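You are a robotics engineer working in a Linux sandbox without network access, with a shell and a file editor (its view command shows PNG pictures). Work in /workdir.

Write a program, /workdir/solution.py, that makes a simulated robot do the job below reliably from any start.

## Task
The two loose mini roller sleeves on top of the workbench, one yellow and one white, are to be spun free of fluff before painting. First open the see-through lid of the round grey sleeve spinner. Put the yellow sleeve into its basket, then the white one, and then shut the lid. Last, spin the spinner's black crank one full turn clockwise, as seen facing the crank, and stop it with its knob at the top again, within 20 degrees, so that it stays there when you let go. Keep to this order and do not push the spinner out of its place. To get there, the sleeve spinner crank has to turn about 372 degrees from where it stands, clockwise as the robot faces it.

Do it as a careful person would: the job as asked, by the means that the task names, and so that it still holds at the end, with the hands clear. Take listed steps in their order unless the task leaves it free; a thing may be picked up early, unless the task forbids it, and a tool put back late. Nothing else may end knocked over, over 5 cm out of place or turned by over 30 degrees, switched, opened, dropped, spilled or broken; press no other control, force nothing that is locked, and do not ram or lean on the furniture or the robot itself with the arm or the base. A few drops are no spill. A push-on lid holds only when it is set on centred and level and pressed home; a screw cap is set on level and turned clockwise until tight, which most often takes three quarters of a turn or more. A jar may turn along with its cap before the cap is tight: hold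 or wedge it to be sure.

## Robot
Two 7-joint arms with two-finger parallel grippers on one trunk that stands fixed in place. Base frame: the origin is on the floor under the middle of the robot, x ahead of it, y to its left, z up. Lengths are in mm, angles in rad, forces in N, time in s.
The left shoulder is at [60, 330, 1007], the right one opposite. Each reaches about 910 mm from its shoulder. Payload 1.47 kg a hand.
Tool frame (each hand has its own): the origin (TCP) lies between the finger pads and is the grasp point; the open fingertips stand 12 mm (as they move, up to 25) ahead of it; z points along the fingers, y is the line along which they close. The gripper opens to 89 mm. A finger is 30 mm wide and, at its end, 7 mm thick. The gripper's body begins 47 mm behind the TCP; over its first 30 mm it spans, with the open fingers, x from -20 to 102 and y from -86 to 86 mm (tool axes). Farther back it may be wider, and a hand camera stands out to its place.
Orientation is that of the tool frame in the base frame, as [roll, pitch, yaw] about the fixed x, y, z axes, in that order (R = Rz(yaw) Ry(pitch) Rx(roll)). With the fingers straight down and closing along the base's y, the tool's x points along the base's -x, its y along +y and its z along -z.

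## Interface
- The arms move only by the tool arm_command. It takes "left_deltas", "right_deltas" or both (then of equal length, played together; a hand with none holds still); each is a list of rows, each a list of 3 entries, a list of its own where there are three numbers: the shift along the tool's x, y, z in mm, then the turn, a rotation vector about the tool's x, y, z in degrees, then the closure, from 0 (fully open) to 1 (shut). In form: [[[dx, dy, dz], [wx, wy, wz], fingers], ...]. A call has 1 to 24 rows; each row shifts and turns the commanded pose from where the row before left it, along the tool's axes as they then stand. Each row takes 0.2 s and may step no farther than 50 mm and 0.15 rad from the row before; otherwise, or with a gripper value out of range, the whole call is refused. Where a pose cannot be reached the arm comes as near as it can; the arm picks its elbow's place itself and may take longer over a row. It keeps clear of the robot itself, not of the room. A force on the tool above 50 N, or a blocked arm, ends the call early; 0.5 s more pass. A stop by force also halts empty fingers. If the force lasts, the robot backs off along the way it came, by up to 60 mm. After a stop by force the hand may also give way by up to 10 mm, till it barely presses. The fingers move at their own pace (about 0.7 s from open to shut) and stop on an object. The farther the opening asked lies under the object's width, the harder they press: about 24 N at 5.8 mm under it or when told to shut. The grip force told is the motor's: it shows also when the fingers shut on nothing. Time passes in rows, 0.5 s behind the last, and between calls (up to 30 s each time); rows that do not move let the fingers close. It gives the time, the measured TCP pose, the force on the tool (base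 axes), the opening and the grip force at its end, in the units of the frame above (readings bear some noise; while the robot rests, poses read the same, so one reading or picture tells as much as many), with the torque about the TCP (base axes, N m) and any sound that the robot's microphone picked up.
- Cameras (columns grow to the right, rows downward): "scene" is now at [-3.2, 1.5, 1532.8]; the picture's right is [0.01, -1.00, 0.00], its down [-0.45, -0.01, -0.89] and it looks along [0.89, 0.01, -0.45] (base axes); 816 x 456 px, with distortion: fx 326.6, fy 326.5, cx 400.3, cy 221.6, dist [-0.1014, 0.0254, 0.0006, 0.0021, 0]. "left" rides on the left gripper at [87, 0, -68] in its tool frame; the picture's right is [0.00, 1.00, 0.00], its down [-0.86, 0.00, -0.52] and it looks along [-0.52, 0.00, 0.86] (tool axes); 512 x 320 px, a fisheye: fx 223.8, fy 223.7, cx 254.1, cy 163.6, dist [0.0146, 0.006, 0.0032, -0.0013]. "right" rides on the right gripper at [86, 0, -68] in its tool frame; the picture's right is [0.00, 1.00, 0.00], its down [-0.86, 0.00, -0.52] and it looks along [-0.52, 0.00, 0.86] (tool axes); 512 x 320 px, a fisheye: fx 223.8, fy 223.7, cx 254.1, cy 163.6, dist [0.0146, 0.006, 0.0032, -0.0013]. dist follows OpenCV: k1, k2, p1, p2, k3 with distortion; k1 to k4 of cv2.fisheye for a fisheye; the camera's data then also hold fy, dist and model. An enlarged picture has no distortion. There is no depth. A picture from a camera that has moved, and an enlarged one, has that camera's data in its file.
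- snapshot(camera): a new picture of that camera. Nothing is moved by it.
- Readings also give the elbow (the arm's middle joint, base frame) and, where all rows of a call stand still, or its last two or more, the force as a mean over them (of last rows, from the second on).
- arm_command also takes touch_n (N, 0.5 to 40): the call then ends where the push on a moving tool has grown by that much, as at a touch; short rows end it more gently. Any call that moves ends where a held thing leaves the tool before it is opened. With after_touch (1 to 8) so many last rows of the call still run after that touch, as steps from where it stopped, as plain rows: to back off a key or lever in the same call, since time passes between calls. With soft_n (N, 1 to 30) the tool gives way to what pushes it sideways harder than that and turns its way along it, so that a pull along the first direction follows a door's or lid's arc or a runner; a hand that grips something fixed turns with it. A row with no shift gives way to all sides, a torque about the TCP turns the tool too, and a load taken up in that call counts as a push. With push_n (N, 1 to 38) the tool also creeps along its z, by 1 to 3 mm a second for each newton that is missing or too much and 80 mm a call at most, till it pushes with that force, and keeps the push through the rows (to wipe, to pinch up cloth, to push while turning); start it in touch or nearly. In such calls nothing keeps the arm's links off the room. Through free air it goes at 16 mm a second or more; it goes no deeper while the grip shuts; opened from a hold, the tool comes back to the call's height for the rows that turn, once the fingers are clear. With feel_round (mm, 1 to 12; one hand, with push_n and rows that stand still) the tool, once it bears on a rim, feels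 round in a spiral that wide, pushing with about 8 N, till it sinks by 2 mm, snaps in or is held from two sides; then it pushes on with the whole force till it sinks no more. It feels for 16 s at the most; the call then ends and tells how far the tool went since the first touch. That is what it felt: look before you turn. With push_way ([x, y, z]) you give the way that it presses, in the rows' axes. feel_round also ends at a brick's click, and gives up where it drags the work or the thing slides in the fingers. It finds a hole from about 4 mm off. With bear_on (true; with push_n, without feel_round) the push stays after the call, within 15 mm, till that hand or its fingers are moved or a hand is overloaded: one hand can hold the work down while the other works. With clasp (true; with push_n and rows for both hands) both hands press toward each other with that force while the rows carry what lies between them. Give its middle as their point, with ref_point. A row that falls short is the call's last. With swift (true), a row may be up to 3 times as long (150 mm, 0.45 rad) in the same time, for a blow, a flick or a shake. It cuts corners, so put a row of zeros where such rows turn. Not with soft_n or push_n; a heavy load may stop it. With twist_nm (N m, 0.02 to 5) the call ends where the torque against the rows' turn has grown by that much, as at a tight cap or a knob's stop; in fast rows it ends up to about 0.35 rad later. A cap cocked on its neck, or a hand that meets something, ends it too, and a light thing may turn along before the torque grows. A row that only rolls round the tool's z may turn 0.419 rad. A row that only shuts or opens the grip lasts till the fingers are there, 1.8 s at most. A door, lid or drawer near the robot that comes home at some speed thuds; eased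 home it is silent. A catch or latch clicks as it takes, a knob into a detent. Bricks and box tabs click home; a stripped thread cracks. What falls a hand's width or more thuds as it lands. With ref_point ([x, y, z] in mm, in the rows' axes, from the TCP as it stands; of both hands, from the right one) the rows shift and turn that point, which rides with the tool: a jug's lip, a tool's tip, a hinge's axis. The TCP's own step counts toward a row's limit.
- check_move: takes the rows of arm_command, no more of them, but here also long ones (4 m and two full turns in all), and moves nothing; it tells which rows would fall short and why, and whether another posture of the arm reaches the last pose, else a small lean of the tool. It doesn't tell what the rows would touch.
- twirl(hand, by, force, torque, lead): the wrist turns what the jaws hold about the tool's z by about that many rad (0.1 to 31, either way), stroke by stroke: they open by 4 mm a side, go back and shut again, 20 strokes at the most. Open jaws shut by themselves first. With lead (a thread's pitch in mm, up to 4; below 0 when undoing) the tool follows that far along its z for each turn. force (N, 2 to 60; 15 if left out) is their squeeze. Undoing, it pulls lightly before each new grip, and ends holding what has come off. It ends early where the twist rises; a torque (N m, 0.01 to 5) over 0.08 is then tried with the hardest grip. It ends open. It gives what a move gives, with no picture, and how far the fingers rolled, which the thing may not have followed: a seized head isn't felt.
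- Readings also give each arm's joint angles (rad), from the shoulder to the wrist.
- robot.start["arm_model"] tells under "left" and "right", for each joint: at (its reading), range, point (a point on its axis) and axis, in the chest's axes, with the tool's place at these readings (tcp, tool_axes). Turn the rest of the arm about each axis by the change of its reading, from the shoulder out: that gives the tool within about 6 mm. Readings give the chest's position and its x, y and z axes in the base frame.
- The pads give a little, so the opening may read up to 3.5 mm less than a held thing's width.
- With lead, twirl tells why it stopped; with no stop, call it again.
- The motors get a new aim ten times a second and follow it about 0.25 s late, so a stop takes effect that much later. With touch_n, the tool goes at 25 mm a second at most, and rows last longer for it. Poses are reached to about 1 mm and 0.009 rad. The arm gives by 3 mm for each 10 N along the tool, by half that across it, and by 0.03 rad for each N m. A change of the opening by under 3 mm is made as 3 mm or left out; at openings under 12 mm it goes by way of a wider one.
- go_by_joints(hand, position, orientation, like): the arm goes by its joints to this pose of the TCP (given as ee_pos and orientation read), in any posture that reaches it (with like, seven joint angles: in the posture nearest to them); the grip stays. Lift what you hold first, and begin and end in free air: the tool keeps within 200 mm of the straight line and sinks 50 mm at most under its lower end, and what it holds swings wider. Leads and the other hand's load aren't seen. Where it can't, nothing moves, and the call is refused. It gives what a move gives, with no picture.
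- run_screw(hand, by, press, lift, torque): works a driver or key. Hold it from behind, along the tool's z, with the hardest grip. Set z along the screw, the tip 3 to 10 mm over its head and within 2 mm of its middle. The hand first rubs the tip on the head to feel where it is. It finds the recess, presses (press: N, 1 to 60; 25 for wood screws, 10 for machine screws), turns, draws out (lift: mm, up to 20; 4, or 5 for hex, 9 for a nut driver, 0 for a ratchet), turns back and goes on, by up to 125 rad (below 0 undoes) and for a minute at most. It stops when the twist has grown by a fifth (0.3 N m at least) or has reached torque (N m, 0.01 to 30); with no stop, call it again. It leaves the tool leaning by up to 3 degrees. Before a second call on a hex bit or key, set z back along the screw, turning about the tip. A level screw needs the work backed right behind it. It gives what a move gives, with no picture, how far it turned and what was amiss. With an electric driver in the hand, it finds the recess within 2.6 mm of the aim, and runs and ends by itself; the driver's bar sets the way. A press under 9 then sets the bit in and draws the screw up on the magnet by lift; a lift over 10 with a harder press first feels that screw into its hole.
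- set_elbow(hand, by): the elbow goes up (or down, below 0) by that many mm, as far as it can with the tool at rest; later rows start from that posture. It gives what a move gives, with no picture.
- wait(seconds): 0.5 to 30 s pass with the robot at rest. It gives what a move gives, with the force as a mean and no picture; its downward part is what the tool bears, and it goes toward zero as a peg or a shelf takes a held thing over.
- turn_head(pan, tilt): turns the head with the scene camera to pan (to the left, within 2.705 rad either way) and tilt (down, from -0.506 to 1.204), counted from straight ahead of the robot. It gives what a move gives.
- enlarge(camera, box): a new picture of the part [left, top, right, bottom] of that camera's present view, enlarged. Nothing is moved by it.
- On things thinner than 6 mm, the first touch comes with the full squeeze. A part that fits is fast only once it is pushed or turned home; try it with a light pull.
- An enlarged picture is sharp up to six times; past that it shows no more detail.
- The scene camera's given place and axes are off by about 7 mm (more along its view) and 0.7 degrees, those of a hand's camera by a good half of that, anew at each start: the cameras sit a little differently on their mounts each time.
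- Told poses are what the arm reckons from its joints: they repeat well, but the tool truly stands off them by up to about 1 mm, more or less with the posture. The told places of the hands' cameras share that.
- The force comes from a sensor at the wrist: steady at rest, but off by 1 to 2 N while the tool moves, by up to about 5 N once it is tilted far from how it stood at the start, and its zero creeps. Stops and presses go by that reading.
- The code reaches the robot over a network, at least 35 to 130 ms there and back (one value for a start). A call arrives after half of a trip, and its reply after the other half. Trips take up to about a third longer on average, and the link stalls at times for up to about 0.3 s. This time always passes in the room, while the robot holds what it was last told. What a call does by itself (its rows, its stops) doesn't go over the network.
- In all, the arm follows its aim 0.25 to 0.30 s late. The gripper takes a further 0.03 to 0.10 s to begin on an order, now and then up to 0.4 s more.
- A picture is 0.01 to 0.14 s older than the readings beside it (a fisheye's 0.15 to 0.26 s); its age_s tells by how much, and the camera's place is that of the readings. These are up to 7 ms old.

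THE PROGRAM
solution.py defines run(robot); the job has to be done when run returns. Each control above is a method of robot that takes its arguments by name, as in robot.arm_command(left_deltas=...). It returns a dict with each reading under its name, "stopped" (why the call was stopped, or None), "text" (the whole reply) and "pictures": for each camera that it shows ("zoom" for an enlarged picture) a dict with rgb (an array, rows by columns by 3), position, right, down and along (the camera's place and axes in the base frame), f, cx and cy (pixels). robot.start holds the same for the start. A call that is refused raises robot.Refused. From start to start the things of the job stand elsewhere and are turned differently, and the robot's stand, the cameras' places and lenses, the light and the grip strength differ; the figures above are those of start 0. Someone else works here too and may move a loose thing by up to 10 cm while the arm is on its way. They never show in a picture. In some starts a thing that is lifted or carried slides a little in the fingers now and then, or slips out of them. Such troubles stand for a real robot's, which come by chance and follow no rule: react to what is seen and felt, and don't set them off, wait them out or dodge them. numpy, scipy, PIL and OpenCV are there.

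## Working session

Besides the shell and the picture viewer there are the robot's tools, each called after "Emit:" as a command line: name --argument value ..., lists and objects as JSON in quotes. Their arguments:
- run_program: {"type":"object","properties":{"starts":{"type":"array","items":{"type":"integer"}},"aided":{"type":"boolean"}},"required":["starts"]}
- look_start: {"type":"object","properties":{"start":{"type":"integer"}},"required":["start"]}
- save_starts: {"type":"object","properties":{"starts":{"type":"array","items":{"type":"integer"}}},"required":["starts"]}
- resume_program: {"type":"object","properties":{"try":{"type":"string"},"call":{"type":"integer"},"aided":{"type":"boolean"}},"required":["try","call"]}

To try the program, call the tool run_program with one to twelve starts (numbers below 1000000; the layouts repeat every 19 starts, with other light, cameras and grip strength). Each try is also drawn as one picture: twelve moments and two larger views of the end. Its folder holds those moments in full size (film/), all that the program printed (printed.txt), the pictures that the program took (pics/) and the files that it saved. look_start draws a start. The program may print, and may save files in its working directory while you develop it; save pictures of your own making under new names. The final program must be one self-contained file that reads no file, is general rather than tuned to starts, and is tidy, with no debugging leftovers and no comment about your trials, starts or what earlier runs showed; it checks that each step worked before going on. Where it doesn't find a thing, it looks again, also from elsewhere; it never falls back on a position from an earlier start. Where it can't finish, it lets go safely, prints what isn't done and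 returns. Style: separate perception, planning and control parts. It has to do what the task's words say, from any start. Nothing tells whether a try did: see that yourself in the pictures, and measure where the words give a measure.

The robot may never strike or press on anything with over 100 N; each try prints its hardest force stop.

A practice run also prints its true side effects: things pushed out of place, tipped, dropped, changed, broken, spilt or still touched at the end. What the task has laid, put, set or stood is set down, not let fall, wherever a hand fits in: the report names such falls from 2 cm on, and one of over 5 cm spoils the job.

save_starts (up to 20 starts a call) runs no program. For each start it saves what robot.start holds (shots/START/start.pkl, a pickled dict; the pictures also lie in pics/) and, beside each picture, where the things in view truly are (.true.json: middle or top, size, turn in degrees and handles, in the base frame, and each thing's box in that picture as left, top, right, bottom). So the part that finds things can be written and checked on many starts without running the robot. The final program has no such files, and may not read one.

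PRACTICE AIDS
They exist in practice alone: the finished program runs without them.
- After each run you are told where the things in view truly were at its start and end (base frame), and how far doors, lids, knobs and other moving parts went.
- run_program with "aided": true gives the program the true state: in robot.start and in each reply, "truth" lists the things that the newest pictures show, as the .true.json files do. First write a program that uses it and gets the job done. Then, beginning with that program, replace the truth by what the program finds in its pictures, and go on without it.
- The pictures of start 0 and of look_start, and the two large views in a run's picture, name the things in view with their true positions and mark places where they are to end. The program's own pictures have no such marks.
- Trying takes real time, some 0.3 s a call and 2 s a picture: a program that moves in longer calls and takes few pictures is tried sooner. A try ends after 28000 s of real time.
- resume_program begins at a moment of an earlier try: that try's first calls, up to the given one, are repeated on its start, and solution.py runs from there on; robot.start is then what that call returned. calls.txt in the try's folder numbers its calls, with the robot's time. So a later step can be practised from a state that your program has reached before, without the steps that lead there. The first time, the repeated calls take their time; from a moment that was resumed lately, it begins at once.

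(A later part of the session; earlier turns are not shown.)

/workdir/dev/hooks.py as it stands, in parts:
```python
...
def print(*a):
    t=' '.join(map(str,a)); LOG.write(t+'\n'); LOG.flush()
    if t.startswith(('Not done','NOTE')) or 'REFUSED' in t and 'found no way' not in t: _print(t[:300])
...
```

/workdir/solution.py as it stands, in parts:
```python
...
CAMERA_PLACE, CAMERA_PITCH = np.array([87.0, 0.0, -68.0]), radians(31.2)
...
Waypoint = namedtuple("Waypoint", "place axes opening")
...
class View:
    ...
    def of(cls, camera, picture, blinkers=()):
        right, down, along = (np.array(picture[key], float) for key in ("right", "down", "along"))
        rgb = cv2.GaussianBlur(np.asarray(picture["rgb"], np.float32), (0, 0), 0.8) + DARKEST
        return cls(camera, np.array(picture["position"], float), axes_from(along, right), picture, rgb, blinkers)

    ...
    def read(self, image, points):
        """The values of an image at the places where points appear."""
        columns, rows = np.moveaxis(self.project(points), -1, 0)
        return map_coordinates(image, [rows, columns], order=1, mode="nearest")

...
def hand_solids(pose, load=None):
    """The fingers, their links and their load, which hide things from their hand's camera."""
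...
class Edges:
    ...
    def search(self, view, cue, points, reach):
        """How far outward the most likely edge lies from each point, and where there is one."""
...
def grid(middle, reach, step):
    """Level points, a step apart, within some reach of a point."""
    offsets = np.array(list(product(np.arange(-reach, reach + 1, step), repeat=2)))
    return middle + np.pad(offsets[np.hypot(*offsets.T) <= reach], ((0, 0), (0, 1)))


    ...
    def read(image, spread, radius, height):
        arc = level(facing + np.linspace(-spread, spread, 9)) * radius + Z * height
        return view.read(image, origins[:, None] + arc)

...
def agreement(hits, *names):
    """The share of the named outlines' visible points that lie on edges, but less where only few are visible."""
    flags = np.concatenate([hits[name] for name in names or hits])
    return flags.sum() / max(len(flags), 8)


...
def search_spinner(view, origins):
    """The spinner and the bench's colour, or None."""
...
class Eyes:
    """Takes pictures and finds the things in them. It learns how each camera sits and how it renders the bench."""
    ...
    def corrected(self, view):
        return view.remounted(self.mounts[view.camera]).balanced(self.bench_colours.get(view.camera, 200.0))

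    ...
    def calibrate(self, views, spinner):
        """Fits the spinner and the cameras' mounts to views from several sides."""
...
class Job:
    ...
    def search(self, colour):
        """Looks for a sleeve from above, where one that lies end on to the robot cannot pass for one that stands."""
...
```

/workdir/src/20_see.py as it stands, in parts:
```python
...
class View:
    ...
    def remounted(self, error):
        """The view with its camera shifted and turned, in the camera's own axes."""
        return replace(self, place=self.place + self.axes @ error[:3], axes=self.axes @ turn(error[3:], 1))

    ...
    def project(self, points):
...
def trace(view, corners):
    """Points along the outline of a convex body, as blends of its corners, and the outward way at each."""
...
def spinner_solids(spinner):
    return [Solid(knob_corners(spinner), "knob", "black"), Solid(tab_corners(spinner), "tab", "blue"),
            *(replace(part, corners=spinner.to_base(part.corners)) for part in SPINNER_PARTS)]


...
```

```bash
cd /workdir && cat > dev/c62.py <<'E'
import json,glob,sys,cv2,numpy as np
exec(open('/workdir/solution.py').read())
np.set_printoptions(precision=3,suppress=True,linewidth=200)
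def load(run,n):
    f=glob.glob(f'/workdir/runs/{run}/pics/%03d_*.png'%n)[0]
    p=json.load(open(f[:-4]+'.json')); p['rgb']=cv2.imread(f)[...,::-1].copy(); return p
def view(run,n,cam):
    p=load(run,n); v=View.of(cam,p)
    if cam=='scene': return v
    # camera axes (right, down, along) in the tool frame
    C=np.array([[0,1,0],[-cos(CAMERA_PITCH),0,-sin(CAMERA_PITCH)],[-sin(CAMERA_PITCH),0,cos(CAMERA_PITCH)]]).T
    axes=v.axes@C.T
    return View.of(cam,p,hand_solids(Waypoint(v.place-axes@CAMERA_PLACE,axes,88.8)))
def survey(run):
    """The numbers of the pictures of each survey of a run."""
    N=[(int(f.split('/')[-1][:3]),f.split('/')[-1][4:-4]) for f in sorted(glob.glob(f'/workdir/runs/{run}/pics/*.png'))][3:]
    out=[]
    for i,(n,c) in enumerate(N):
        if c=='scene' and [k for _,k in N[i+1:i+4]][:3]==['zoom','left','zoom'] and len(N)>i+8 and N[i+8][1]=='right' and N[i+6][1]=='left' and N[i+9][1]=='zoom' and N[i+8][0]-N[i+7][0]>2 and n<100:
            first=[m for m,k in N[:i] if k=='scene'][-1]
            out.append((first,[(N[j+1][0],N[j][1]) for j in range(i,i+14,2)]))
    return out
def calib(run,first,zs,E=None):
    sp,c0=search_spinner(view(run,first,'scene'),grid(Z*880.,1200,8))
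    E=E or Eyes(None); E.bench_colours.setdefault('scene',c0)
    V=[E.corrected(view(run,n,c)) for n,c in zs]
    global fit_outlines
    f=fit_outlines; rec=[]
    def g(*a):
        r=f(*a); rec.append(r); return r
    fit_outlines=g
    try: s2=E.calibrate(V,sp)
    except Trouble as e: s2=None
    finally: fit_outlines=f
    return sp,s2,rec[-1],V,E
if __name__=='__main__':
    run=sys.argv[1]; E=None
    for first,zs in survey(run):
        sp,s2,(ch,hits),V,E=calib(run,first,zs,E)
        print(first,zs); print(sp); print(s2); print(ch[:6]); print(ch[6:].reshape(-1,6)); print(E.bench_colours)
        for h in hits: print(round(agreement(h),2),{k:(int(v.sum()),len(v)) for k,v in h.items()})
E
python3 dev/c62.py 030_start62
```

```text
8 [(13, 'scene'), (24, 'left'), (29, 'left'), (37, 'left'), (50, 'right'), (57, 'right'), (67, 'right')]
Spinner(origin=array([ 642.046, -158.759,  885.38 ]), yaw=np.float64(-0.016327415321038884), crank=np.float64(-0.20405655529567637), lid=np.float64(0.0006562096732690456))
None
[-3.515  9.314 -4.859  0.014 -0.006  0.   ]
[[-3.165  3.093 -0.185 -0.004 -0.007 -0.008]
 [-0.127  0.103 -1.905  0.001  0.004 -0.002]
 [-0.426 -2.873  0.827 -0.     0.001  0.002]]
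{'scene': array([200.67 , 181.137, 146.909], dtype=float32), 'left': array([182.73 , 172.036, 142.105], dtype=float32), 'right': array([193.668, 176.568, 144.965], dtype=float32)}
0.99 {'knob': (25, 25), 'tab': (21, 21), 'base': (83, 84), 'hinge': (24, 25), 'band': (61, 61), 'basket': (50, 50)}
0.97 {'knob': (29, 29), 'tab': (19, 19), 'base': (54, 55), 'hinge': (20, 20), 'band': (52, 53), 'basket': (78, 85)}
0.94 {'knob': (29, 29), 'tab': (19, 21), 'base': (52, 56), 'hinge': (25, 25), 'band': (52, 53), 'basket': (73, 81)}
0.96 {'knob': (28, 28), 'tab': (23, 23), 'base': (50, 53), 'hinge': (23, 25), 'band': (60, 63), 'basket': (61, 64)}
0.97 {'knob': (29, 29), 'tab': (24, 24), 'base': (39, 41), 'hinge': (22, 22), 'band': (36, 43), 'basket': (115, 115)}
0.91 {'knob': (28, 28), 'tab': (20, 20), 'base': (49, 53), 'hinge': (22, 25), 'band': (47, 49), 'basket': (67, 81)}
0.61 {'knob': (7, 27), 'tab': (15, 22), 'base': (32, 52), 'hinge': (9, 23), 'band': (48, 66), 'basket': (33, 45)}
77 [(82, 'scene'), (93, 'left'), (104, 'left'), (114, 'left'), (130, 'right'), (136, 'right'), (143, 'right')]
Spinner(origin=array([ 641.989, -158.789,  885.452]), yaw=np.float64(-0.016411299328391943), crank=np.float64(-0.20427156823425877), lid=np.float64(0.00040062178372993483))
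Spinner(origin=array([ 640.69 , -150.034,  879.718]), yaw=np.float64(-0.002071345517166248), crank=np.float64(-0.21139355935585724), lid=np.float64(0.000687524680909758))
[-1.299  8.755 -5.734  0.014 -0.007  0.   ]
[[-3.328  2.643  2.09  -0.004 -0.007 -0.008]
 [-0.06  -0.988  0.343  0.001  0.004 -0.002]
 [-0.124 -3.579  1.485  0.003  0.002  0.004]]
{'scene': array([200.133, 180.847, 146.521], dtype=float32), 'left': array([174.536, 165.116, 137.507], dtype=float32), 'right': array([187.09 , 170.237, 139.881], dtype=float32)}
0.99 {'knob': (25, 25), 'tab': (21, 21), 'base': (83, 84), 'hinge': (24, 25), 'band': (61, 61), 'basket': (50, 50)}
0.97 {'knob': (29, 29), 'tab': (20, 20), 'base': (60, 62), 'hinge': (13, 15), 'band': (57, 59), 'basket': (50, 50)}
0.98 {'knob': (28, 28), 'tab': (19, 20), 'base': (64, 65), 'hinge': (25, 25), 'band': (56, 57), 'basket': (47, 48)}
0.99 {'knob': (27, 27), 'tab': (22, 22), 'base': (66, 67), 'hinge': (21, 21), 'band': (63, 65), 'basket': (43, 43)}
0.96 {'knob': (25, 25), 'tab': (11, 11), 'base': (53, 55), 'hinge': (18, 18), 'band': (51, 52), 'basket': (77, 85)}
0.95 {'knob': (25, 29), 'tab': (20, 22), 'base': (50, 50), 'hinge': (25, 25), 'band': (33, 41), 'basket': (114, 114)}
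0.96 {'knob': (29, 29), 'tab': (19, 22), 'base': (63, 65), 'hinge': (22, 22), 'band': (60, 62), 'basket': (68, 72)}
```

```bash
cd /workdir && cat runs/030_start62/pics/066_right.json; echo; cat runs/030_start62/pics/067_zoom.json; echo; sed -n 46,58p runs/030_start62/calls.txt; cat > dev/c62b.py <<'E'
src=open('/workdir/dev/c62.py').read().split("if __name__")[0]; exec(src)
run='030_start62'; (f1,z1),(f2,z2)=survey(run)
sp,s2,(ch,hits),V,E=calib(run,f2,z2)
ims=[]
for n in (67,66):
    v=E.corrected(view(run,n,'right')); im=load(run,n)['rgb'].copy(); k=1.5 if n==67 else 2.4
    im=cv2.resize(im,None,fx=k,fy=k)
    for s in spinner_solids(s2):
        if s.cue:
            b,o=trace(v,s.corners)
            for p in v.project(b@s.corners): cv2.circle(im,tuple(int(a) for a in (p+.5)*k),1,(255,0,0),-1)
    ims.append(im[:760])
    c,h=fit_outlines(lambda c:([v.remounted(c)],spinner_solids(s2)),[10,10,10,.03,.03,.03],(24,18,12,8,5,3,3)); print(n,c,agreement(h[0]))
cv2.imwrite('/workdir/dev/out.png',np.hstack(ims)[...,::-1])
E
python3 dev/c62b.py
```

```text
{"position": [317.1, -153.5, 1224.5], "right": [-0.0171, -0.9998, 0.0005], "down": [-0.5791, 0.0095, -0.8153], "along": [0.8151, -0.0143, -0.5791], "f": 223.8, "cx": 254.1, "cy": 163.6, "fy": 223.7, "dist": [0.0146, 0.006, 0.0032, -0.0013], "model": "fisheye", "age_s": 0.201}
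{"position": [317.1, -153.5, 1224.5], "right": [-0.0171, -0.9998, 0.0005], "down": [-0.5791, 0.0095, -0.8153], "along": [0.8151, -0.0142, -0.5792], "f": 396.7, "cx": 258.9, "cy": 260.1, "age_s": 0.175}
46 56.5 s arm_command
47 57.7 s wait
48 57.8 s snapshot
49 57.9 s enlarge
50 60.2 s go_by_joints
51 61.8 s go_by_joints
52 63.3 s go_by_joints
53 64.7 s arm_command
54 65.6 s arm_command
55 66.7 s wait
56 66.8 s snapshot
57 67.0 s enlarge
58 69.8 s arm_command
67 [-1.288 -0.196  1.135 -0.004 -0.008 -0.002] 0.9533898305084746
66 [-0.846 -0.036  1.062 -0.006 -0.008 -0.002] 0.9746835443037974
```

View /workdir/dev/out.png

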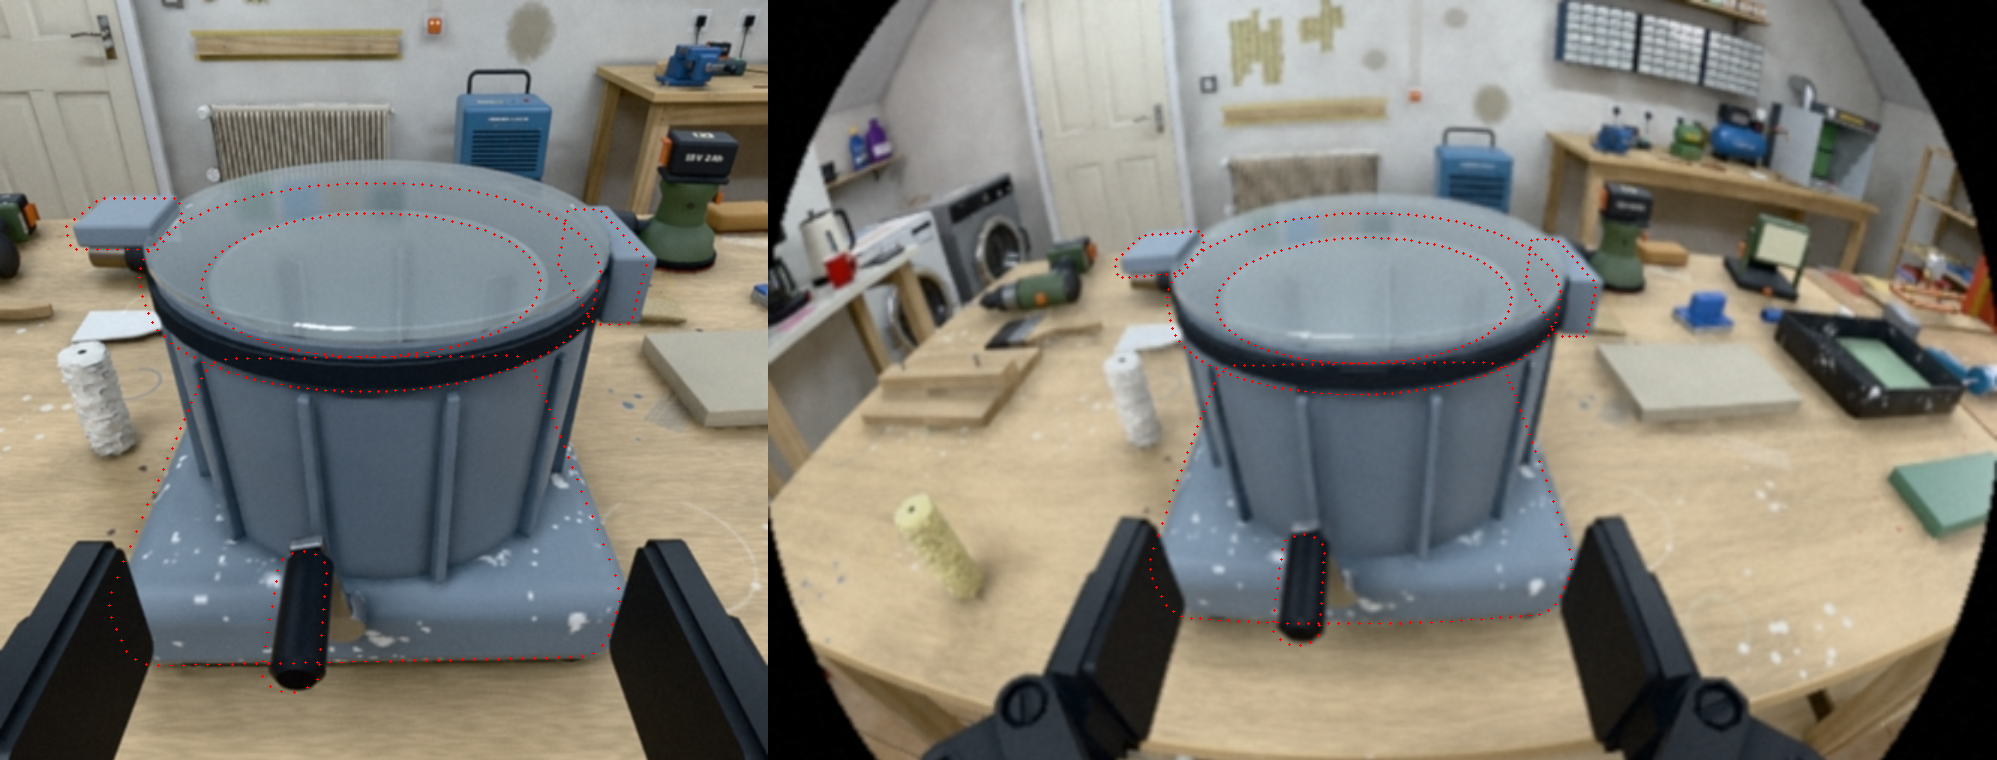

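Emit:
run_program --starts '[69,70,71,72,73,75,79,1001,20202,303030,424242,987654]' --aided false

```text
start 69: the program ran to its end; ended at 390 s after 254 calls; force stops 0; side effects: none; picture: runs/031_start69/film.png
truly, at the start (base frame, mm): sleeve spinner lid middle [640.0, -139.0, 1112.0], turned to -0.0 degrees (shut 0.0, open 100.0); new mini sleeve middle [768.0, 243.0, 930.0], turned 106.0 degrees; new mini sleeve middle [667.0, 60.0, 930.0], turned -176.0 degrees; sleeve spinner crank middle [481.0, -122.0, 993.0], turned to 168.0 degrees (shut 0.0, open 360.0); sleeve spinner basket middle [640.0, -150.0, 1014.0], turned to 1008.0 degrees (shut 0.0, open 360.0)
truly, at the end (base frame, mm): sleeve spinner lid middle [640.0, -139.0, 1112.0], turned to -0.0 degrees (shut 0.0, open 100.0); new mini sleeve middle [671.0, -144.0, 1027.0], turned 114.0 degrees; new mini sleeve middle [618.0, -157.0, 1027.0], turned -113.0 degrees; sleeve spinner crank middle [481.0, -127.0, 993.0], turned to 535.2 degrees (shut 0.0, open 360.0)
truly, parts that move: sleeve spinner lid turns from 0 (shut) to 100 (open) degrees: -0 at the start, -0 to 96.1 on the way, -0 at the end; sleeve spinner crank turns from 0 (shut) to 360 (open) degrees: 168 at the start, 167.9 to 535.2 on the way, 535.2 at the end; sleeve spinner basket turns from 0 (shut) to 360 (open) degrees: 1008 at the start, 1007.3 to 3211.2 on the way, 3211.2 at the end; sleeve spinner basket turns from 0 (shut) to 360 (open) degrees: 1008 at the start, 1007.3 to 1008 on the way, 1007.3 at the end; cordless driver direction switch slides from 0 (shut) to 14 (open) mm: 0 at the start, 0 to 0 on the way, 0 at the end; heat gun switch slides from 0 (shut) to 14 (open) mm: 0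 at the start, 0 to 0 on the way, 0 at the end; batten frame left screw turns from 0 (shut) to 1440 (open) degrees: -0 at the start, -0 to -0 on the way, -0 at the end; batten frame right screw turns from 0 (shut) to 1440 (open) degrees: -0 at the start, -0 to -0 on the way, -0 at the end
Done: both sleeves are in the spinner, its lid is shut and its crank has gone round once.

start 70: the program ran to its end; ended at 393 s after 270 calls; force stops 0; side effects: none; picture: runs/031_start70/film.png
truly, at the start (base frame, mm): sleeve spinner lid middle [354.0, -551.0, 1112.0], turned to -0.0 degrees (shut 0.0, open 100.0); new mini sleeve middle [657.0, -402.0, 930.0], turned 135.0 degrees; sleeve spinner basket top [346.0, -559.0, 977.0], turned 63.0 degrees; new mini sleeve middle [385.0, -281.0, 930.0], turned -93.0 degrees; sleeve spinner crank middle [254.0, -427.0, 993.0], turned to 168.0 degrees (shut 0.0, open 360.0); sleeve spinner basket middle [346.0, -559.0, 1014.0], turned to 1008.0 degrees (shut 0.0, open 360.0); sleeve spinner middle [350.0, -555.0, 994.0], turned 135.0 degrees
truly, at the end (base frame, mm): sleeve spinner lid middle [354.0, -551.0, 1112.0], turned to -0.0 degrees (shut 0.0, open 100.0); new mini sleeve middle [367.0, -548.0, 1027.0], turned 167.0 degrees; new mini sleeve middle [319.0, -560.0, 1027.0], turned -89.0 degrees; sleeve spinner crank middle [249.0, -432.0, 993.0], turned to 539.2 degrees (shut 0.0, open 360.0); sleeve spinner basket middle [346.0, -559.0, 1014.0], turned to 3234.9 degrees (shut 0.0, open 360.0); sleeve spinner middle [350.0, -555.0, 994.0], turned 135.0 degrees
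truly, parts that move: sleeve spinner lid turns from 0 (shut) to 100 (open) degrees: -0 at the start, -0 to 96 on the way, -0 at the end; sleeve spinner crank turns from 0 (shut) to 360 (open) degrees: 168 at the start, 167.9 to 539.2 on the way, 539.2 at the end; sleeve spinner basket turns from 0 (shut) to 360 (open) degrees: 1008 at the start, 1007.8 to 1008 on the way, 1007.8 at the end; sleeve spinner basket turns from 0 (shut) to 360 (open) degrees: 1008 at the start, 1007.4 to 3234.9 on the way, 3234.9 at the end; heat gun switch slides from 0 (shut) to 14 (open) mm: 0 at the start, 0 to 0 on the way, 0 at the end; cordless driver direction switch slides from 0 (shut) to 14 (open) mm: 0 at the start, 0 to 0 on the way, 0 at the end; batten frame left screw turns from 0 (shut) to 1440 (open) degrees: -0 at the start, -0 to -0 on the way, -0 at the end; batten frame left screw shank slides from 0 (shut) to 12 (open) mm: 0 at the start, 0 to 0 on the way, 0 at the end
Done: both sleeves are in the spinner, its lid is shut and its crank has gone round once.

start 71: the program ran to its end; ended at 442 s after 308 calls; force stops 0; side effects: none; picture: runs/031_start71/film.png
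truly, at the start (base frame, mm): sleeve spinner lid middle [640.0, -139.0, 1112.0], turned to -0.0 degrees (shut 0.0, open 100.0); new mini sleeve middle [593.0, 187.0, 930.0], turned 23.0 degrees; new mini sleeve middle [879.0, 266.0, 930.0], turned 21.0 degrees; sleeve spinner crank middle [481.0, -122.0, 993.0], turned to 168.0 degrees (shut 0.0, open 360.0); sleeve spinner basket middle [640.0, -150.0, 1014.0], turned to 1008.0 degrees (shut 0.0, open 360.0)
truly, at the end (base frame, mm): sleeve spinner lid middle [640.0, -139.0, 1112.0], turned to -0.0 degrees (shut 0.0, open 100.0); new mini sleeve middle [640.0, -125.0, 1027.0], turned 65.0 degrees; new mini sleeve middle [626.0, -172.0, 1027.0], turned 8.0 degrees; sleeve spinner crank middle [481.0, -130.0, 993.0], turned to 539.6 degrees (shut 0.0, open 360.0)
truly, parts that move: sleeve spinner lid turns from 0 (shut) to 100 (open) degrees: -0 at the start, -0 to 96.4 on the way, -0 at the end; sleeve spinner crank turns from 0 (shut) to 360 (open) degrees: 168 at the start, 167.7 to 539.6 on the way, 539.6 at the end; sleeve spinner basket turns from 0 (shut) to 360 (open) degrees: 1008 at the start, 1006.2 to 3237.3 on the way, 3237.3 at the end; sleeve spinner basket turns from 0 (shut) to 360 (open) degrees: 1008 at the start, 1006.2 to 1008 on the way, 1006.2 at the end; batten frame left screw turns from 0 (shut) to 1440 (open) degrees: -0 at the start, -0 to -0 on the way, -0 at the end; batten frame left screw shank slides from 0 (shut) to 12 (open) mm: 0 at the start, 0 to 0 on the way, 0 at the end; batten frame right screw turns from 0 (shut) to 1440 (open) degrees: -0 at the start, -0 to -0 on the way, -0 at the end; batten frame right screw shank slides from 0 (shut) to 12 (open) mm: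 0 at the start, 0 to 0 on the way, 0 at the end
Done: both sleeves are in the spinner, its lid is shut and its crank has gone round once.

start 72: the program ran to its end; ended at 362 s after 246 calls; force stops 0; side effects: none; picture: runs/031_start72/film.png
truly, at the start (base frame, mm): sleeve spinner lid middle [640.0, -139.0, 1112.0], turned to -0.0 degrees (shut 0.0, open 100.0); new mini sleeve middle [470.0, 46.0, 930.0], turned -177.0 degrees; new mini sleeve middle [763.0, 144.0, 930.0], turned -97.0 degrees; sleeve spinner crank middle [481.0, -122.0, 993.0], turned to 168.0 degrees (shut 0.0, open 360.0); sleeve spinner basket middle [640.0, -150.0, 1014.0], turned to 1008.0 degrees (shut 0.0, open 360.0)
truly, at the end (base frame, mm): sleeve spinner lid middle [640.0, -139.0, 1112.0], turned to -0.0 degrees (shut 0.0, open 100.0); new mini sleeve middle [668.0, -134.0, 1027.0], turned -107.0 degrees; new mini sleeve middle [627.0, -162.0, 1027.0], turned -46.0 degrees; sleeve spinner crank middle [481.0, -130.0, 993.0], turned to 539.8 degrees (shut 0.0, open 360.0)
truly, parts that move: sleeve spinner lid turns from 0 (shut) to 100 (open) degrees: -0 at the start, -0 to 96.2 on the way, -0 at the end; sleeve spinner crank turns from 0 (shut) to 360 (open) degrees: 168 at the start, 167.9 to 539.8 on the way, 539.8 at the end; sleeve spinner basket turns from 0 (shut) to 360 (open) degrees: 1008 at the start, 1007.2 to 3238.7 on the way, 3238.7 at the end; sleeve spinner basket turns from 0 (shut) to 360 (open) degrees: 1008 at the start, 1007.2 to 1008 on the way, 1007.2 at the end; batten frame left screw turns from 0 (shut) to 1440 (open) degrees: -0 at the start, -0 to -0 on the way, -0 at the end; heat gun switch slides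 from 0 (shut) to 14 (open) mm: 0 at the start, 0 to 0 on the way, 0 at the end; batten frame right screw turns from 0 (shut) to 1440 (open) degrees: -0 at the start, -0 to -0 on the way, -0 at the end; batten frame right screw shank slides from 0 (shut) to 12 (open) mm: 0 at the start, 0 to 0 on the way, 0 at the end
Done: both sleeves are in the spinner, its lid is shut and its crank has gone round once.

start 73: the program ran to its end; ended at 363 s after 246 calls; force stops 0; side effects: none; picture: runs/031_start73/film.png
truly, at the start (base frame, mm): sleeve spinner lid middle [640.0, -89.0, 1112.0], turned to -0.0 degrees (shut 0.0, open 100.0); new mini sleeve middle [474.0, 20.0, 930.0], turned -177.0 degrees; new mini sleeve middle [731.0, 255.0, 930.0], turned 99.0 degrees; sleeve spinner crank middle [481.0, -72.0, 993.0], turned to 168.0 degrees (shut 0.0, open 360.0); sleeve spinner basket middle [640.0, -100.0, 1014.0], turned to 1008.0 degrees (shut 0.0, open 360.0)
truly, at the end (base frame, mm): sleeve spinner lid middle [640.0, -89.0, 1112.0], turned to -0.0 degrees (shut 0.0, open 100.0); new mini sleeve middle [669.0, -88.0, 1027.0], turned -136.0 degrees; new mini sleeve middle [623.0, -114.0, 1027.0], turned 136.0 degrees; sleeve spinner crank middle [481.0, -79.0, 993.0], turned to 538.1 degrees (shut 0.0, open 360.0)
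truly, parts that move: sleeve spinner lid turns from 0 (shut) to 100 (open) degrees: -0 at the start, -0 to 96.2 on the way, -0 at the end; sleeve spinner crank turns from 0 (shut) to 360 (open) degrees: 168 at the start, 167.9 to 538.1 on the way, 538.1 at the end; sleeve spinner basket turns from 0 (shut) to 360 (open) degrees: 1008 at the start, 1007.2 to 3228.7 on the way, 3228.7 at the end; sleeve spinner basket turns from 0 (shut) to 360 (open) degrees: 1008 at the start, 1007.2 to 1008 on the way, 1007.2 at the end; batten frame left screw turns from 0 (shut) to 1440 (open) degrees: -0 at the start, -0 to -0 on the way, -0 at the end; batten frame left screw shank slides from 0 (shut) to 12 (open) mm: 0 at the start, 0 to 0 on the way, 0 at the end; batten frame right screw turns from 0 (shut) to 1440 (open) degrees: -0 at the start, -0 to -0 on the way, -0 at the end; batten frame right screw shank slides from 0 (shut) to 12 (open) mm: 0 at the start, 0 to 0 on the way, 0 at the end
Done: both sleeves are in the spinner, its lid is shut and its crank has gone round once.

start 75: the program ran to its end; ended at 382 s after 263 calls; force stops 0; side effects: none; picture: runs/031_start75/film.png
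truly, at the start (base frame, mm): sleeve spinner lid middle [586.0, 390.0, 1112.0], turned to -0.0 degrees (shut 0.0, open 100.0); new mini sleeve middle [320.0, 643.0, 930.0], turned -100.0 degrees; new mini sleeve middle [213.0, 514.0, 930.0], turned -130.0 degrees; sleeve spinner crank middle [462.0, 289.0, 993.0], turned to 168.0 degrees (shut 0.0, open 360.0); sleeve spinner basket middle [594.0, 382.0, 1014.0], turned to 1008.0 degrees (shut 0.0, open 360.0); sleeve spinner middle [590.0, 385.0, 994.0], turned -135.0 degrees
truly, at the end (base frame, mm): sleeve spinner lid middle [586.0, 390.0, 1112.0], turned to -0.0 degrees (shut 0.0, open 100.0); new mini sleeve middle [596.0, 408.0, 1027.0], turned -63.0 degrees; new mini sleeve middle [593.0, 351.0, 1027.0], turned -88.0 degrees; sleeve spinner crank middle [468.0, 283.0, 993.0], turned to 541.2 degrees (shut 0.0, open 360.0)
truly, parts that move: sleeve spinner lid turns from 0 (shut) to 100 (open) degrees: -0 at the start, -0 to 96.3 on the way, -0 at the end; sleeve spinner crank turns from 0 (shut) to 360 (open) degrees: 168 at the start, 167.9 to 541.2 on the way, 541.2 at the end; sleeve spinner basket turns from 0 (shut) to 360 (open) degrees: 1008 at the start, 1007.5 to 3247 on the way, 3247 at the end; sleeve spinner basket turns from 0 (shut) to 360 (open) degrees: 1008 at the start, 1007.3 to 2141.8 on the way, 2141.8 at the end; batten frame left screw turns from 0 (shut) to 1440 (open) degrees: -0 at the start, -0 to -0 on the way, -0 at the end; batten frame left screw shank slides from 0 (shut) to 12 (open) mm: 0 at the start, 0 to 0 on the way, 0 at the end; batten frame right screw turns from 0 (shut) to 1440 (open) degrees: -0 at the start, -0 to -0 on the way, -0 at the end; batten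 frame right screw shank slides from 0 (shut) to 12 (open) mm: 0 at the start, 0 to 0 on the way, 0 at the end
Done: both sleeves are in the spinner, its lid is shut and its crank has gone round once.

start 79: the program ran to its end; ended at 378 s after 252 calls; force stops 0; side effects: none; picture: runs/031_start79/film.png
truly, at the start (base frame, mm): sleeve spinner lid middle [640.0, -139.0, 1112.0], turned to -0.0 degrees (shut 0.0, open 100.0); new mini sleeve middle [454.0, -21.0, 930.0], turned 21.0 degrees; new mini sleeve middle [787.0, 264.0, 930.0], turned 173.0 degrees; sleeve spinner crank middle [481.0, -122.0, 993.0], turned to 168.0 degrees (shut 0.0, open 360.0); sleeve spinner basket middle [640.0, -150.0, 1014.0], turned to 1008.0 degrees (shut 0.0, open 360.0)
truly, at the end (base frame, mm): sleeve spinner lid middle [640.0, -139.0, 1112.0], turned to -0.0 degrees (shut 0.0, open 100.0); new mini sleeve middle [670.0, -137.0, 1027.0], turned 70.0 degrees; new mini sleeve middle [623.0, -156.0, 1027.0], turned -151.0 degrees; sleeve spinner crank middle [481.0, -129.0, 993.0], turned to 538.0 degrees (shut 0.0, open 360.0)
truly, parts that move: sleeve spinner lid turns from 0 (shut) to 100 (open) degrees: -0 at the start, -0 to 96.1 on the way, -0 at the end; sleeve spinner crank turns from 0 (shut) to 360 (open) degrees: 168 at the start, 167.9 to 538 on the way, 538 at the end; sleeve spinner basket turns from 0 (shut) to 360 (open) degrees: 1008 at the start, 1007.3 to 3227.8 on the way, 3227.8 at the end; sleeve spinner basket turns from 0 (shut) to 360 (open) degrees: 1008 at the start, 1007.3 to 1008 on the way, 1007.3 at the end; batten frame left screw turns from 0 (shut) to 1440 (open) degrees: -0 at the start, -0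 to -0 on the way, -0 at the end; batten frame left screw shank slides from 0 (shut) to 12 (open) mm: 0 at the start, 0 to 0 on the way, 0 at the end; batten frame right screw turns from 0 (shut) to 1440 (open) degrees: -0 at the start, -0 to -0 on the way, -0 at the end; batten frame right screw shank slides from 0 (shut) to 12 (open) mm: 0 at the start, 0 to 0 on the way, 0 at the end
Done: both sleeves are in the spinner, its lid is shut and its crank has gone round once.

start 1001: the program ran to its end; ended at 394 s after 273 calls; force stops 0; side effects: none; picture: runs/031_start1001/film.png
truly, at the start (base frame, mm): sleeve spinner lid middle [354.0, -551.0, 1112.0], turned to -0.0 degrees (shut 0.0, open 100.0); new mini sleeve middle [657.0, -402.0, 930.0], turned 135.0 degrees; new mini sleeve middle [385.0, -281.0, 930.0], turned -93.0 degrees; sleeve spinner crank middle [254.0, -427.0, 993.0], turned to 168.0 degrees (shut 0.0, open 360.0); sleeve spinner basket middle [346.0, -559.0, 1014.0], turned to 1008.0 degrees (shut 0.0, open 360.0); sleeve spinner middle [350.0, -555.0, 994.0], turned 135.0 degrees
truly, at the end (base frame, mm): sleeve spinner lid middle [354.0, -551.0, 1112.0], turned to -0.0 degrees (shut 0.0, open 100.0); new mini sleeve middle [367.0, -545.0, 1027.0], turned 173.0 degrees; new mini sleeve middle [315.0, -573.0, 1027.0], turned -76.0 degrees; sleeve spinner crank middle [248.0, -432.0, 993.0], turned to 540.0 degrees (shut 0.0, open 360.0); sleeve spinner basket middle [346.0, -559.0, 1014.0], turned to 3239.7 degrees (shut 0.0, open 360.0); sleeve spinner middle [350.0, -555.0, 994.0], turned 135.0 degrees
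truly, parts that move: sleeve spinner lid turns from 0 (shut) to 100 (open) degrees: -0 at the start, -0 to 96.2 on the way, -0 at the end; sleeve spinner crank turns from 0 (shut) to 360 (open) degrees: 168 at the start, 168 to 540 on the way, 540 at the end; sleeve spinner basket turns from 0 (shut) to 360 (open) degrees: 1008 at the start, 1007.8 to 3239.7 on the way, 3239.7 at the end; sleeve spinner basket turns from 0 (shut) to 360 (open) degrees: 1008 at the start, 1008 to 1008.2 on the way, 1008.2 at the end; heat gun switch slides from 0 (shut) to 14 (open) mm: 0 at the start, 0 to 0 on the way, 0 at the end; batten frame left screw turns from 0 (shut) to 1440 (open) degrees: -0 at the start, -0 to -0 on the way, -0 at the end; batten frame right screw turns from 0 (shut) to 1440 (open) degrees: -0 at the start, -0 to -0 on the way, -0 at the end; batten frame right screw shank slides from 0 (shut) to 12 (open) mm: 0 at the start, 0 to 0 on the way, 0 at the end
Done: both sleeves are in the spinner, its lid is shut and its crank has gone round once.

start 20202: the program ran to its end; ended at 358 s after 247 calls; force stops 0; side effects: none; picture: runs/031_start20202/film.png
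truly, at the start (base frame, mm): sleeve spinner lid middle [640.0, -139.0, 1112.0], turned to -0.0 degrees (shut 0.0, open 100.0); new mini sleeve middle [521.0, 205.0, 930.0], turned -97.0 degrees; new mini sleeve middle [727.0, 88.0, 930.0], turned -14.0 degrees; sleeve spinner crank middle [481.0, -122.0, 993.0], turned to 168.0 degrees (shut 0.0, open 360.0); sleeve spinner basket middle [640.0, -150.0, 1014.0], turned to 1008.0 degrees (shut 0.0, open 360.0)
truly, at the end (base frame, mm): sleeve spinner lid middle [640.0, -139.0, 1112.0], turned to -0.0 degrees (shut 0.0, open 100.0); new mini sleeve middle [665.0, -129.0, 1027.0], turned -38.0 degrees; new mini sleeve middle [629.0, -163.0, 1027.0], turned 53.0 degrees; sleeve spinner crank middle [481.0, -131.0, 993.0], turned to 541.3 degrees (shut 0.0, open 360.0)
truly, parts that move: sleeve spinner lid turns from 0 (shut) to 100 (open) degrees: -0 at the start, -0 to 96.4 on the way, -0 at the end; sleeve spinner crank turns from 0 (shut) to 360 (open) degrees: 168 at the start, 167.9 to 541.3 on the way, 541.3 at the end; sleeve spinner basket turns from 0 (shut) to 360 (open) degrees: 1008 at the start, 1007.3 to 3247.8 on the way, 3247.8 at the end; sleeve spinner basket turns from 0 (shut) to 360 (open) degrees: 1008 at the start, 1007.3 to 1008 on the way, 1007.3 at the end; batten frame left screw turns from 0 (shut) to 1440 (open) degrees: -0 at the start, -0 to -0 on the way, -0 at the end; batten frame left screw shank slides from 0 (shut) to 12 (open) mm: 0 at the start, 0 to 0 on the way, 0 at the end; batten frame right screw shank slides from 0 (shut) to 12 (open) mm: 0 at the start, 0 to 0 on the way, 0 at the end; heat gun switch slides from 0 (shut) to 14 (open) mm: 0 at the start,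 0 to 0 on the way, 0 at the end
Done: both sleeves are in the spinner, its lid is shut and its crank has gone round once.

start 303030: the program ran to its end; ended at 379 s after 263 calls; force stops 0; side effects: none; picture: runs/031_start303030/film.png
truly, at the start (base frame, mm): sleeve spinner lid middle [586.0, 390.0, 1112.0], turned to -0.0 degrees (shut 0.0, open 100.0); new mini sleeve middle [320.0, 643.0, 930.0], turned -100.0 degrees; new mini sleeve middle [213.0, 514.0, 930.0], turned -130.0 degrees; sleeve spinner crank middle [462.0, 289.0, 993.0], turned to 168.0 degrees (shut 0.0, open 360.0); sleeve spinner basket middle [594.0, 382.0, 1014.0], turned to 1008.0 degrees (shut 0.0, open 360.0); sleeve spinner middle [590.0, 385.0, 994.0], turned -135.0 degrees
truly, at the end (base frame, mm): sleeve spinner lid middle [586.0, 390.0, 1112.0], turned to -0.0 degrees (shut 0.0, open 100.0); new mini sleeve middle [609.0, 400.0, 1027.0], turned -100.0 degrees; new mini sleeve middle [575.0, 355.0, 1027.0], turned -124.0 degrees; sleeve spinner crank middle [465.0, 286.0, 993.0], turned to 535.1 degrees (shut 0.0, open 360.0)
truly, parts that move: sleeve spinner lid turns from 0 (shut) to 100 (open) degrees: -0 at the start, -0 to 96.2 on the way, -0 at the end; sleeve spinner crank turns from 0 (shut) to 360 (open) degrees: 168 at the start, 167.9 to 535.1 on the way, 535.1 at the end; sleeve spinner basket turns from 0 (shut) to 360 (open) degrees: 1008 at the start, 1007.7 to 3210.4 on the way, 3210.4 at the end; sleeve spinner basket turns from 0 (shut) to 360 (open) degrees: 1008 at the start, 1007.4 to 2138.2 on the way, 2138.2 at the end; batten frame left screw turns from 0 (shut) to 1440 (open) degrees: -0 at the start,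 -0 to -0 on the way, -0 at the end; batten frame left screw shank slides from 0 (shut) to 12 (open) mm: 0 at the start, 0 to 0 on the way, 0 at the end; batten frame right screw turns from 0 (shut) to 1440 (open) degrees: -0 at the start, -0 to -0 on the way, -0 at the end; batten frame right screw shank slides from 0 (shut) to 12 (open) mm: 0 at the start, 0 to 0 on the way, 0 at the end
Done: both sleeves are in the spinner, its lid is shut and its crank has gone round once.

start 424242: the program ran to its end; ended at 394 s after 267 calls; force stops 0; side effects: none; picture: runs/031_start424242/film.png
truly, at the start (base frame, mm): sleeve spinner lid middle [690.0, -139.0, 1112.0], turned to -0.0 degrees (shut 0.0, open 100.0); new mini sleeve middle [643.0, 148.0, 930.0], turned 54.0 degrees; new mini sleeve middle [572.0, 179.0, 930.0], turned 60.0 degrees; sleeve spinner crank middle [531.0, -122.0, 993.0], turned to 168.0 degrees (shut 0.0, open 360.0)
truly, at the end (base frame, mm): sleeve spinner lid middle [690.0, -139.0, 1112.0], turned to -0.0 degrees (shut 0.0, open 100.0); new mini sleeve middle [694.0, -121.0, 1027.0], turned 144.0 degrees; new mini sleeve middle [694.0, -171.0, 1027.0], turned 109.0 degrees; sleeve spinner crank middle [531.0, -130.0, 993.0], turned to 540.0 degrees (shut 0.0, open 360.0)
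truly, parts that move: sleeve spinner lid turns from 0 (shut) to 100 (open) degrees: -0 at the start, -0 to 96.4 on the way, -0 at the end; sleeve spinner crank turns from 0 (shut) to 360 (open) degrees: 168 at the start, 167.9 to 540 on the way, 540 at the end; sleeve spinner basket turns from 0 (shut) to 360 (open) degrees: 1008 at the start, 1007.2 to 3240.1 on the way, 3240.1 at the end; sleeve spinner basket turns from 0 (shut) to 360 (open) degrees: 1008 at the start, 1007.5 to 1008 on the way, 1007.5 at the end; batten frame left screw turns from 0 (shut) to 1440 (open) degrees: -0 at the start, -0 to -0 on the way, -0 at the end; batten frame left screw shank slides from 0 (shut) to 12 (open) mm: 0 at the start, 0 to 0 on the way, 0 at the end
Done: both sleeves are in the spinner, its lid is shut and its crank has gone round once.

start 987654: the program ran to its end; ended at 365 s after 262 calls; force stops 0; side effects: none; picture: runs/031_start987654/film.png
truly, at the start (base frame, mm): sleeve spinner lid middle [640.0, -139.0, 1112.0], turned to -0.0 degrees (shut 0.0, open 100.0); new mini sleeve middle [470.0, 46.0, 930.0], turned -177.0 degrees; new mini sleeve middle [763.0, 144.0, 930.0], turned -97.0 degrees; sleeve spinner crank middle [481.0, -122.0, 993.0], turned to 168.0 degrees (shut 0.0, open 360.0); sleeve spinner basket middle [640.0, -150.0, 1014.0], turned to 1008.0 degrees (shut 0.0, open 360.0)
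truly, at the end (base frame, mm): sleeve spinner lid middle [640.0, -139.0, 1112.0], turned to -0.0 degrees (shut 0.0, open 100.0); new mini sleeve middle [670.0, -134.0, 1027.0], turned -113.0 degrees; new mini sleeve middle [624.0, -158.0, 1027.0], turned -45.0 degrees; sleeve spinner crank middle [481.0, -129.0, 993.0], turned to 539.0 degrees (shut 0.0, open 360.0)
truly, parts that move: sleeve spinner lid turns from 0 (shut) to 100 (open) degrees: -0 at the start, -0 to 96.3 on the way, -0 at the end; sleeve spinner crank turns from 0 (shut) to 360 (open) degrees: 168 at the start, 167.9 to 539 on the way, 539 at the end; sleeve spinner basket turns from 0 (shut) to 360 (open) degrees: 1008 at the start, 1007.4 to 3233.9 on the way, 3233.9 at the end; sleeve spinner basket turns from 0 (shut) to 360 (open) degrees: 1008 at the start, 1007.4 to 1008 on the way, 1007.4 at the end; batten frame left screw turns from 0 (shut) to 1440 (open) degrees: -0 at the start, -0 to -0 on the way, -0 at the end; heat gun switch slides from 0 (shut) to 14 (open) mm: 0 at the start, 0 to 0 on the way, 0 at the end; batten frame right screw turns from 0 (shut) to 1440 (open) degrees: -0 at the start, -0 to -0 on the way, -0 at the end; batten frame right screw shank slides from 0 (shut) to 12 (open) mm: 0 at the start, 0 to 0 on the way, 0 at the end
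Done: both sleeves are in the spinner, its lid is shut and its crank has gone round once.
```

```bash
cd /workdir && python3 - <<'E'
import glob,os,re,cv2,numpy as np
tiles=[]
for d in sorted(glob.glob('runs/03[01]_*')):
    F=sorted(glob.glob(d+'/pics/*.png'),key=lambda f:int(os.path.basename(f).split('_')[0]))[3:]
    s=''.join({'scene':'S','zoom':'z','left':'h','right':'h'}[os.path.basename(f)[:-4].split('_')[1]] for f in F)
    # after the lid is opened: a lone hand picture followed by hand+zoom is a set-down in the basket
    lid=re.search(r'hS',s).end()-1
    rest=s[lid:]
    picks=len(re.findall(r'(?<=z)hzhzhz(?=hhz|hS|S)',rest)); basket=[m.end()-1+lid for m in re.finditer(r'hhz',rest)]
    relay=len(re.findall(r'hzhzhzhS',rest))
    print(os.path.basename(d),'picks',picks,'basket',len(basket),'bench set-downs',relay,'lost',picks-len(basket)-relay,rest)
    t=np.hstack([cv2.resize(cv2.imread(F[i]),(190,190),interpolation=cv2.INTER_AREA) for i in basket[:2]])
    cv2.putText(t,d.split('start')[1],(4,16),0,0.55,(0,0,255),2); tiles.append(t)
cv2.imwrite('dev/out.png',np.vstack([np.hstack(tiles[i:i+4]) for i in range(0,24,4)]))
E
md5sum solution.py dev/final_030.py.txt
```

```text
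030_start55 picks 2 basket 2 bench set-downs 0 lost 0 SzzzSzzzhzhzhzhhzSzzhzhzhzhhzSzhSzSzhSzhSz
030_start57 picks 2 basket 2 bench set-downs 0 lost 0 SzzzSzzzhzhzhzhhzSzzhzhzhzhhzSzhSzSzhSzhSz
030_start58 picks 2 basket 2 bench set-downs 0 lost 0 SzzzSzzzhzhzhzhhzSzzhzhzhzhhzSzhSzSzhSzhSz
030_start59 picks 3 basket 2 bench set-downs 0 lost 1 SzzzSzzzhzhzhzhhzSzzhzhzhzSzzhzzzzhzhzhzhhzSzhSzSzhSzhSz
030_start61 picks 2 basket 2 bench set-downs 0 lost 0 SzzzSzzzhzhzhzhhzSzzhzhzhzhhzSzhSzSzhSzhSz
030_start62 picks 2 basket 2 bench set-downs 0 lost 0 SzzzSzzzhzhzhzhhzSzzhzhzhzhhzSzhSzSzhSzhSz
030_start63 picks 2 basket 2 bench set-downs 0 lost 0 SzzzSzzzhzhzhzhhzSzzhzhzhzhhzSzhSzSzhSzhSz
030_start64 picks 2 basket 2 bench set-downs 0 lost 0 SzzzSzzzhzhzhzhhzSzzhzhzhzhhzSzhSzSzhSzhSz
030_start65 picks 2 basket 2 bench set-downs 0 lost 0 SzzzzzSzzzhzhzhzhhzSzzhzhzhzhhzSzhSzSzhSzhSz
030_start66 picks 2 basket 2 bench set-downs 0 lost 0 SzzzSzzzhzhzhzhhzSzzhzhzhzhhzSzhSzSzhSzhSz
030_start67 picks 2 basket 2 bench set-downs 0 lost 0 SzzzSzzzhzhzhzhhzSzzhzhzhzhhzSzhSzSzhSzhSz
030_start68 picks 2 basket 2 bench set-downs 0 lost 0 SzzzSzzzhzhzhzhhzSzzhzhzhzhhzSzhSzSzhSzhSz
031_start1001 picks 2 basket 2 bench set-downs 0 lost 0 SzzzSzzzhzhzhzhhzSzzhzhzhzhhzSzhSzSzhSzhSz
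031_start20202 picks 2 basket 2 bench set-downs 0 lost 0 SzzzSzzzhzhzhzhhzSzzhzhzhzhhzSzhSzSzhSzhSz
031_start303030 picks 2 basket 2 bench set-downs 0 lost 0 SzzzSzzzhzhzhzhhzSzzhzhzhzhhzSzhSzSzhSzhSz
031_start424242 picks 2 basket 2 bench set-downs 0 lost 0 SzzzSzzzhzhzhzhhzSzzhzhzhzhhzSzhSzSzhSzhSz
031_start69 picks 2 basket 2 bench set-downs 0 lost 0 SzzzSzzzhzhzhzhhzSzzhzhzhzhhzSzhSzSzhSzhSz
031_start70 picks 2 basket 2 bench set-downs 0 lost 0 SzzzSzzzhzhzhzhhzSzzhzhzhzhhzSzhSzSzhSzhSz
031_start71 picks 3 basket 2 bench set-downs 1 lost 0 SzzzSzzzhzhzhzhhzSzzhzhzhzhSzzhzzzzhzhzhzhhzSzhSzSzhSzhSz
031_start72 picks 2 basket 2 bench set-downs 0 lost 0 SzzzSzzzhzhzhzhhzSzzhzhzhzhhzSzhSzSzhSzhSz
031_start73 picks 2 basket 2 bench set-downs 0 lost 0 SzzzSzzzhzhzhzhhzSzzhzhzhzhhzSzhSzSzhSzhSz
031_start75 picks 2 basket 2 bench set-downs 0 lost 0 SzzzSzzzhzhzhzhhzSzzhzhzhzhhzSzhSzSzhSzhSz
031_start79 picks 2 basket 2 bench set-downs 0 lost 0 SzzzSzzzhzhzhzhhzSzzhzhzhzhhzSzhSzSzhSzhSz
031_start987654 picks 2 basket 2 bench set-downs 0 lost 0 SzzzzzSzzzzzhzhzhzhhzSzzzzhzhzhzhhzSzhSzSzhSzhSz
000f4226da30a2504d89bd833ce5453b  solution.py
000f4226da30a2504d89bd833ce5453b  dev/final_030.py.txt
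```

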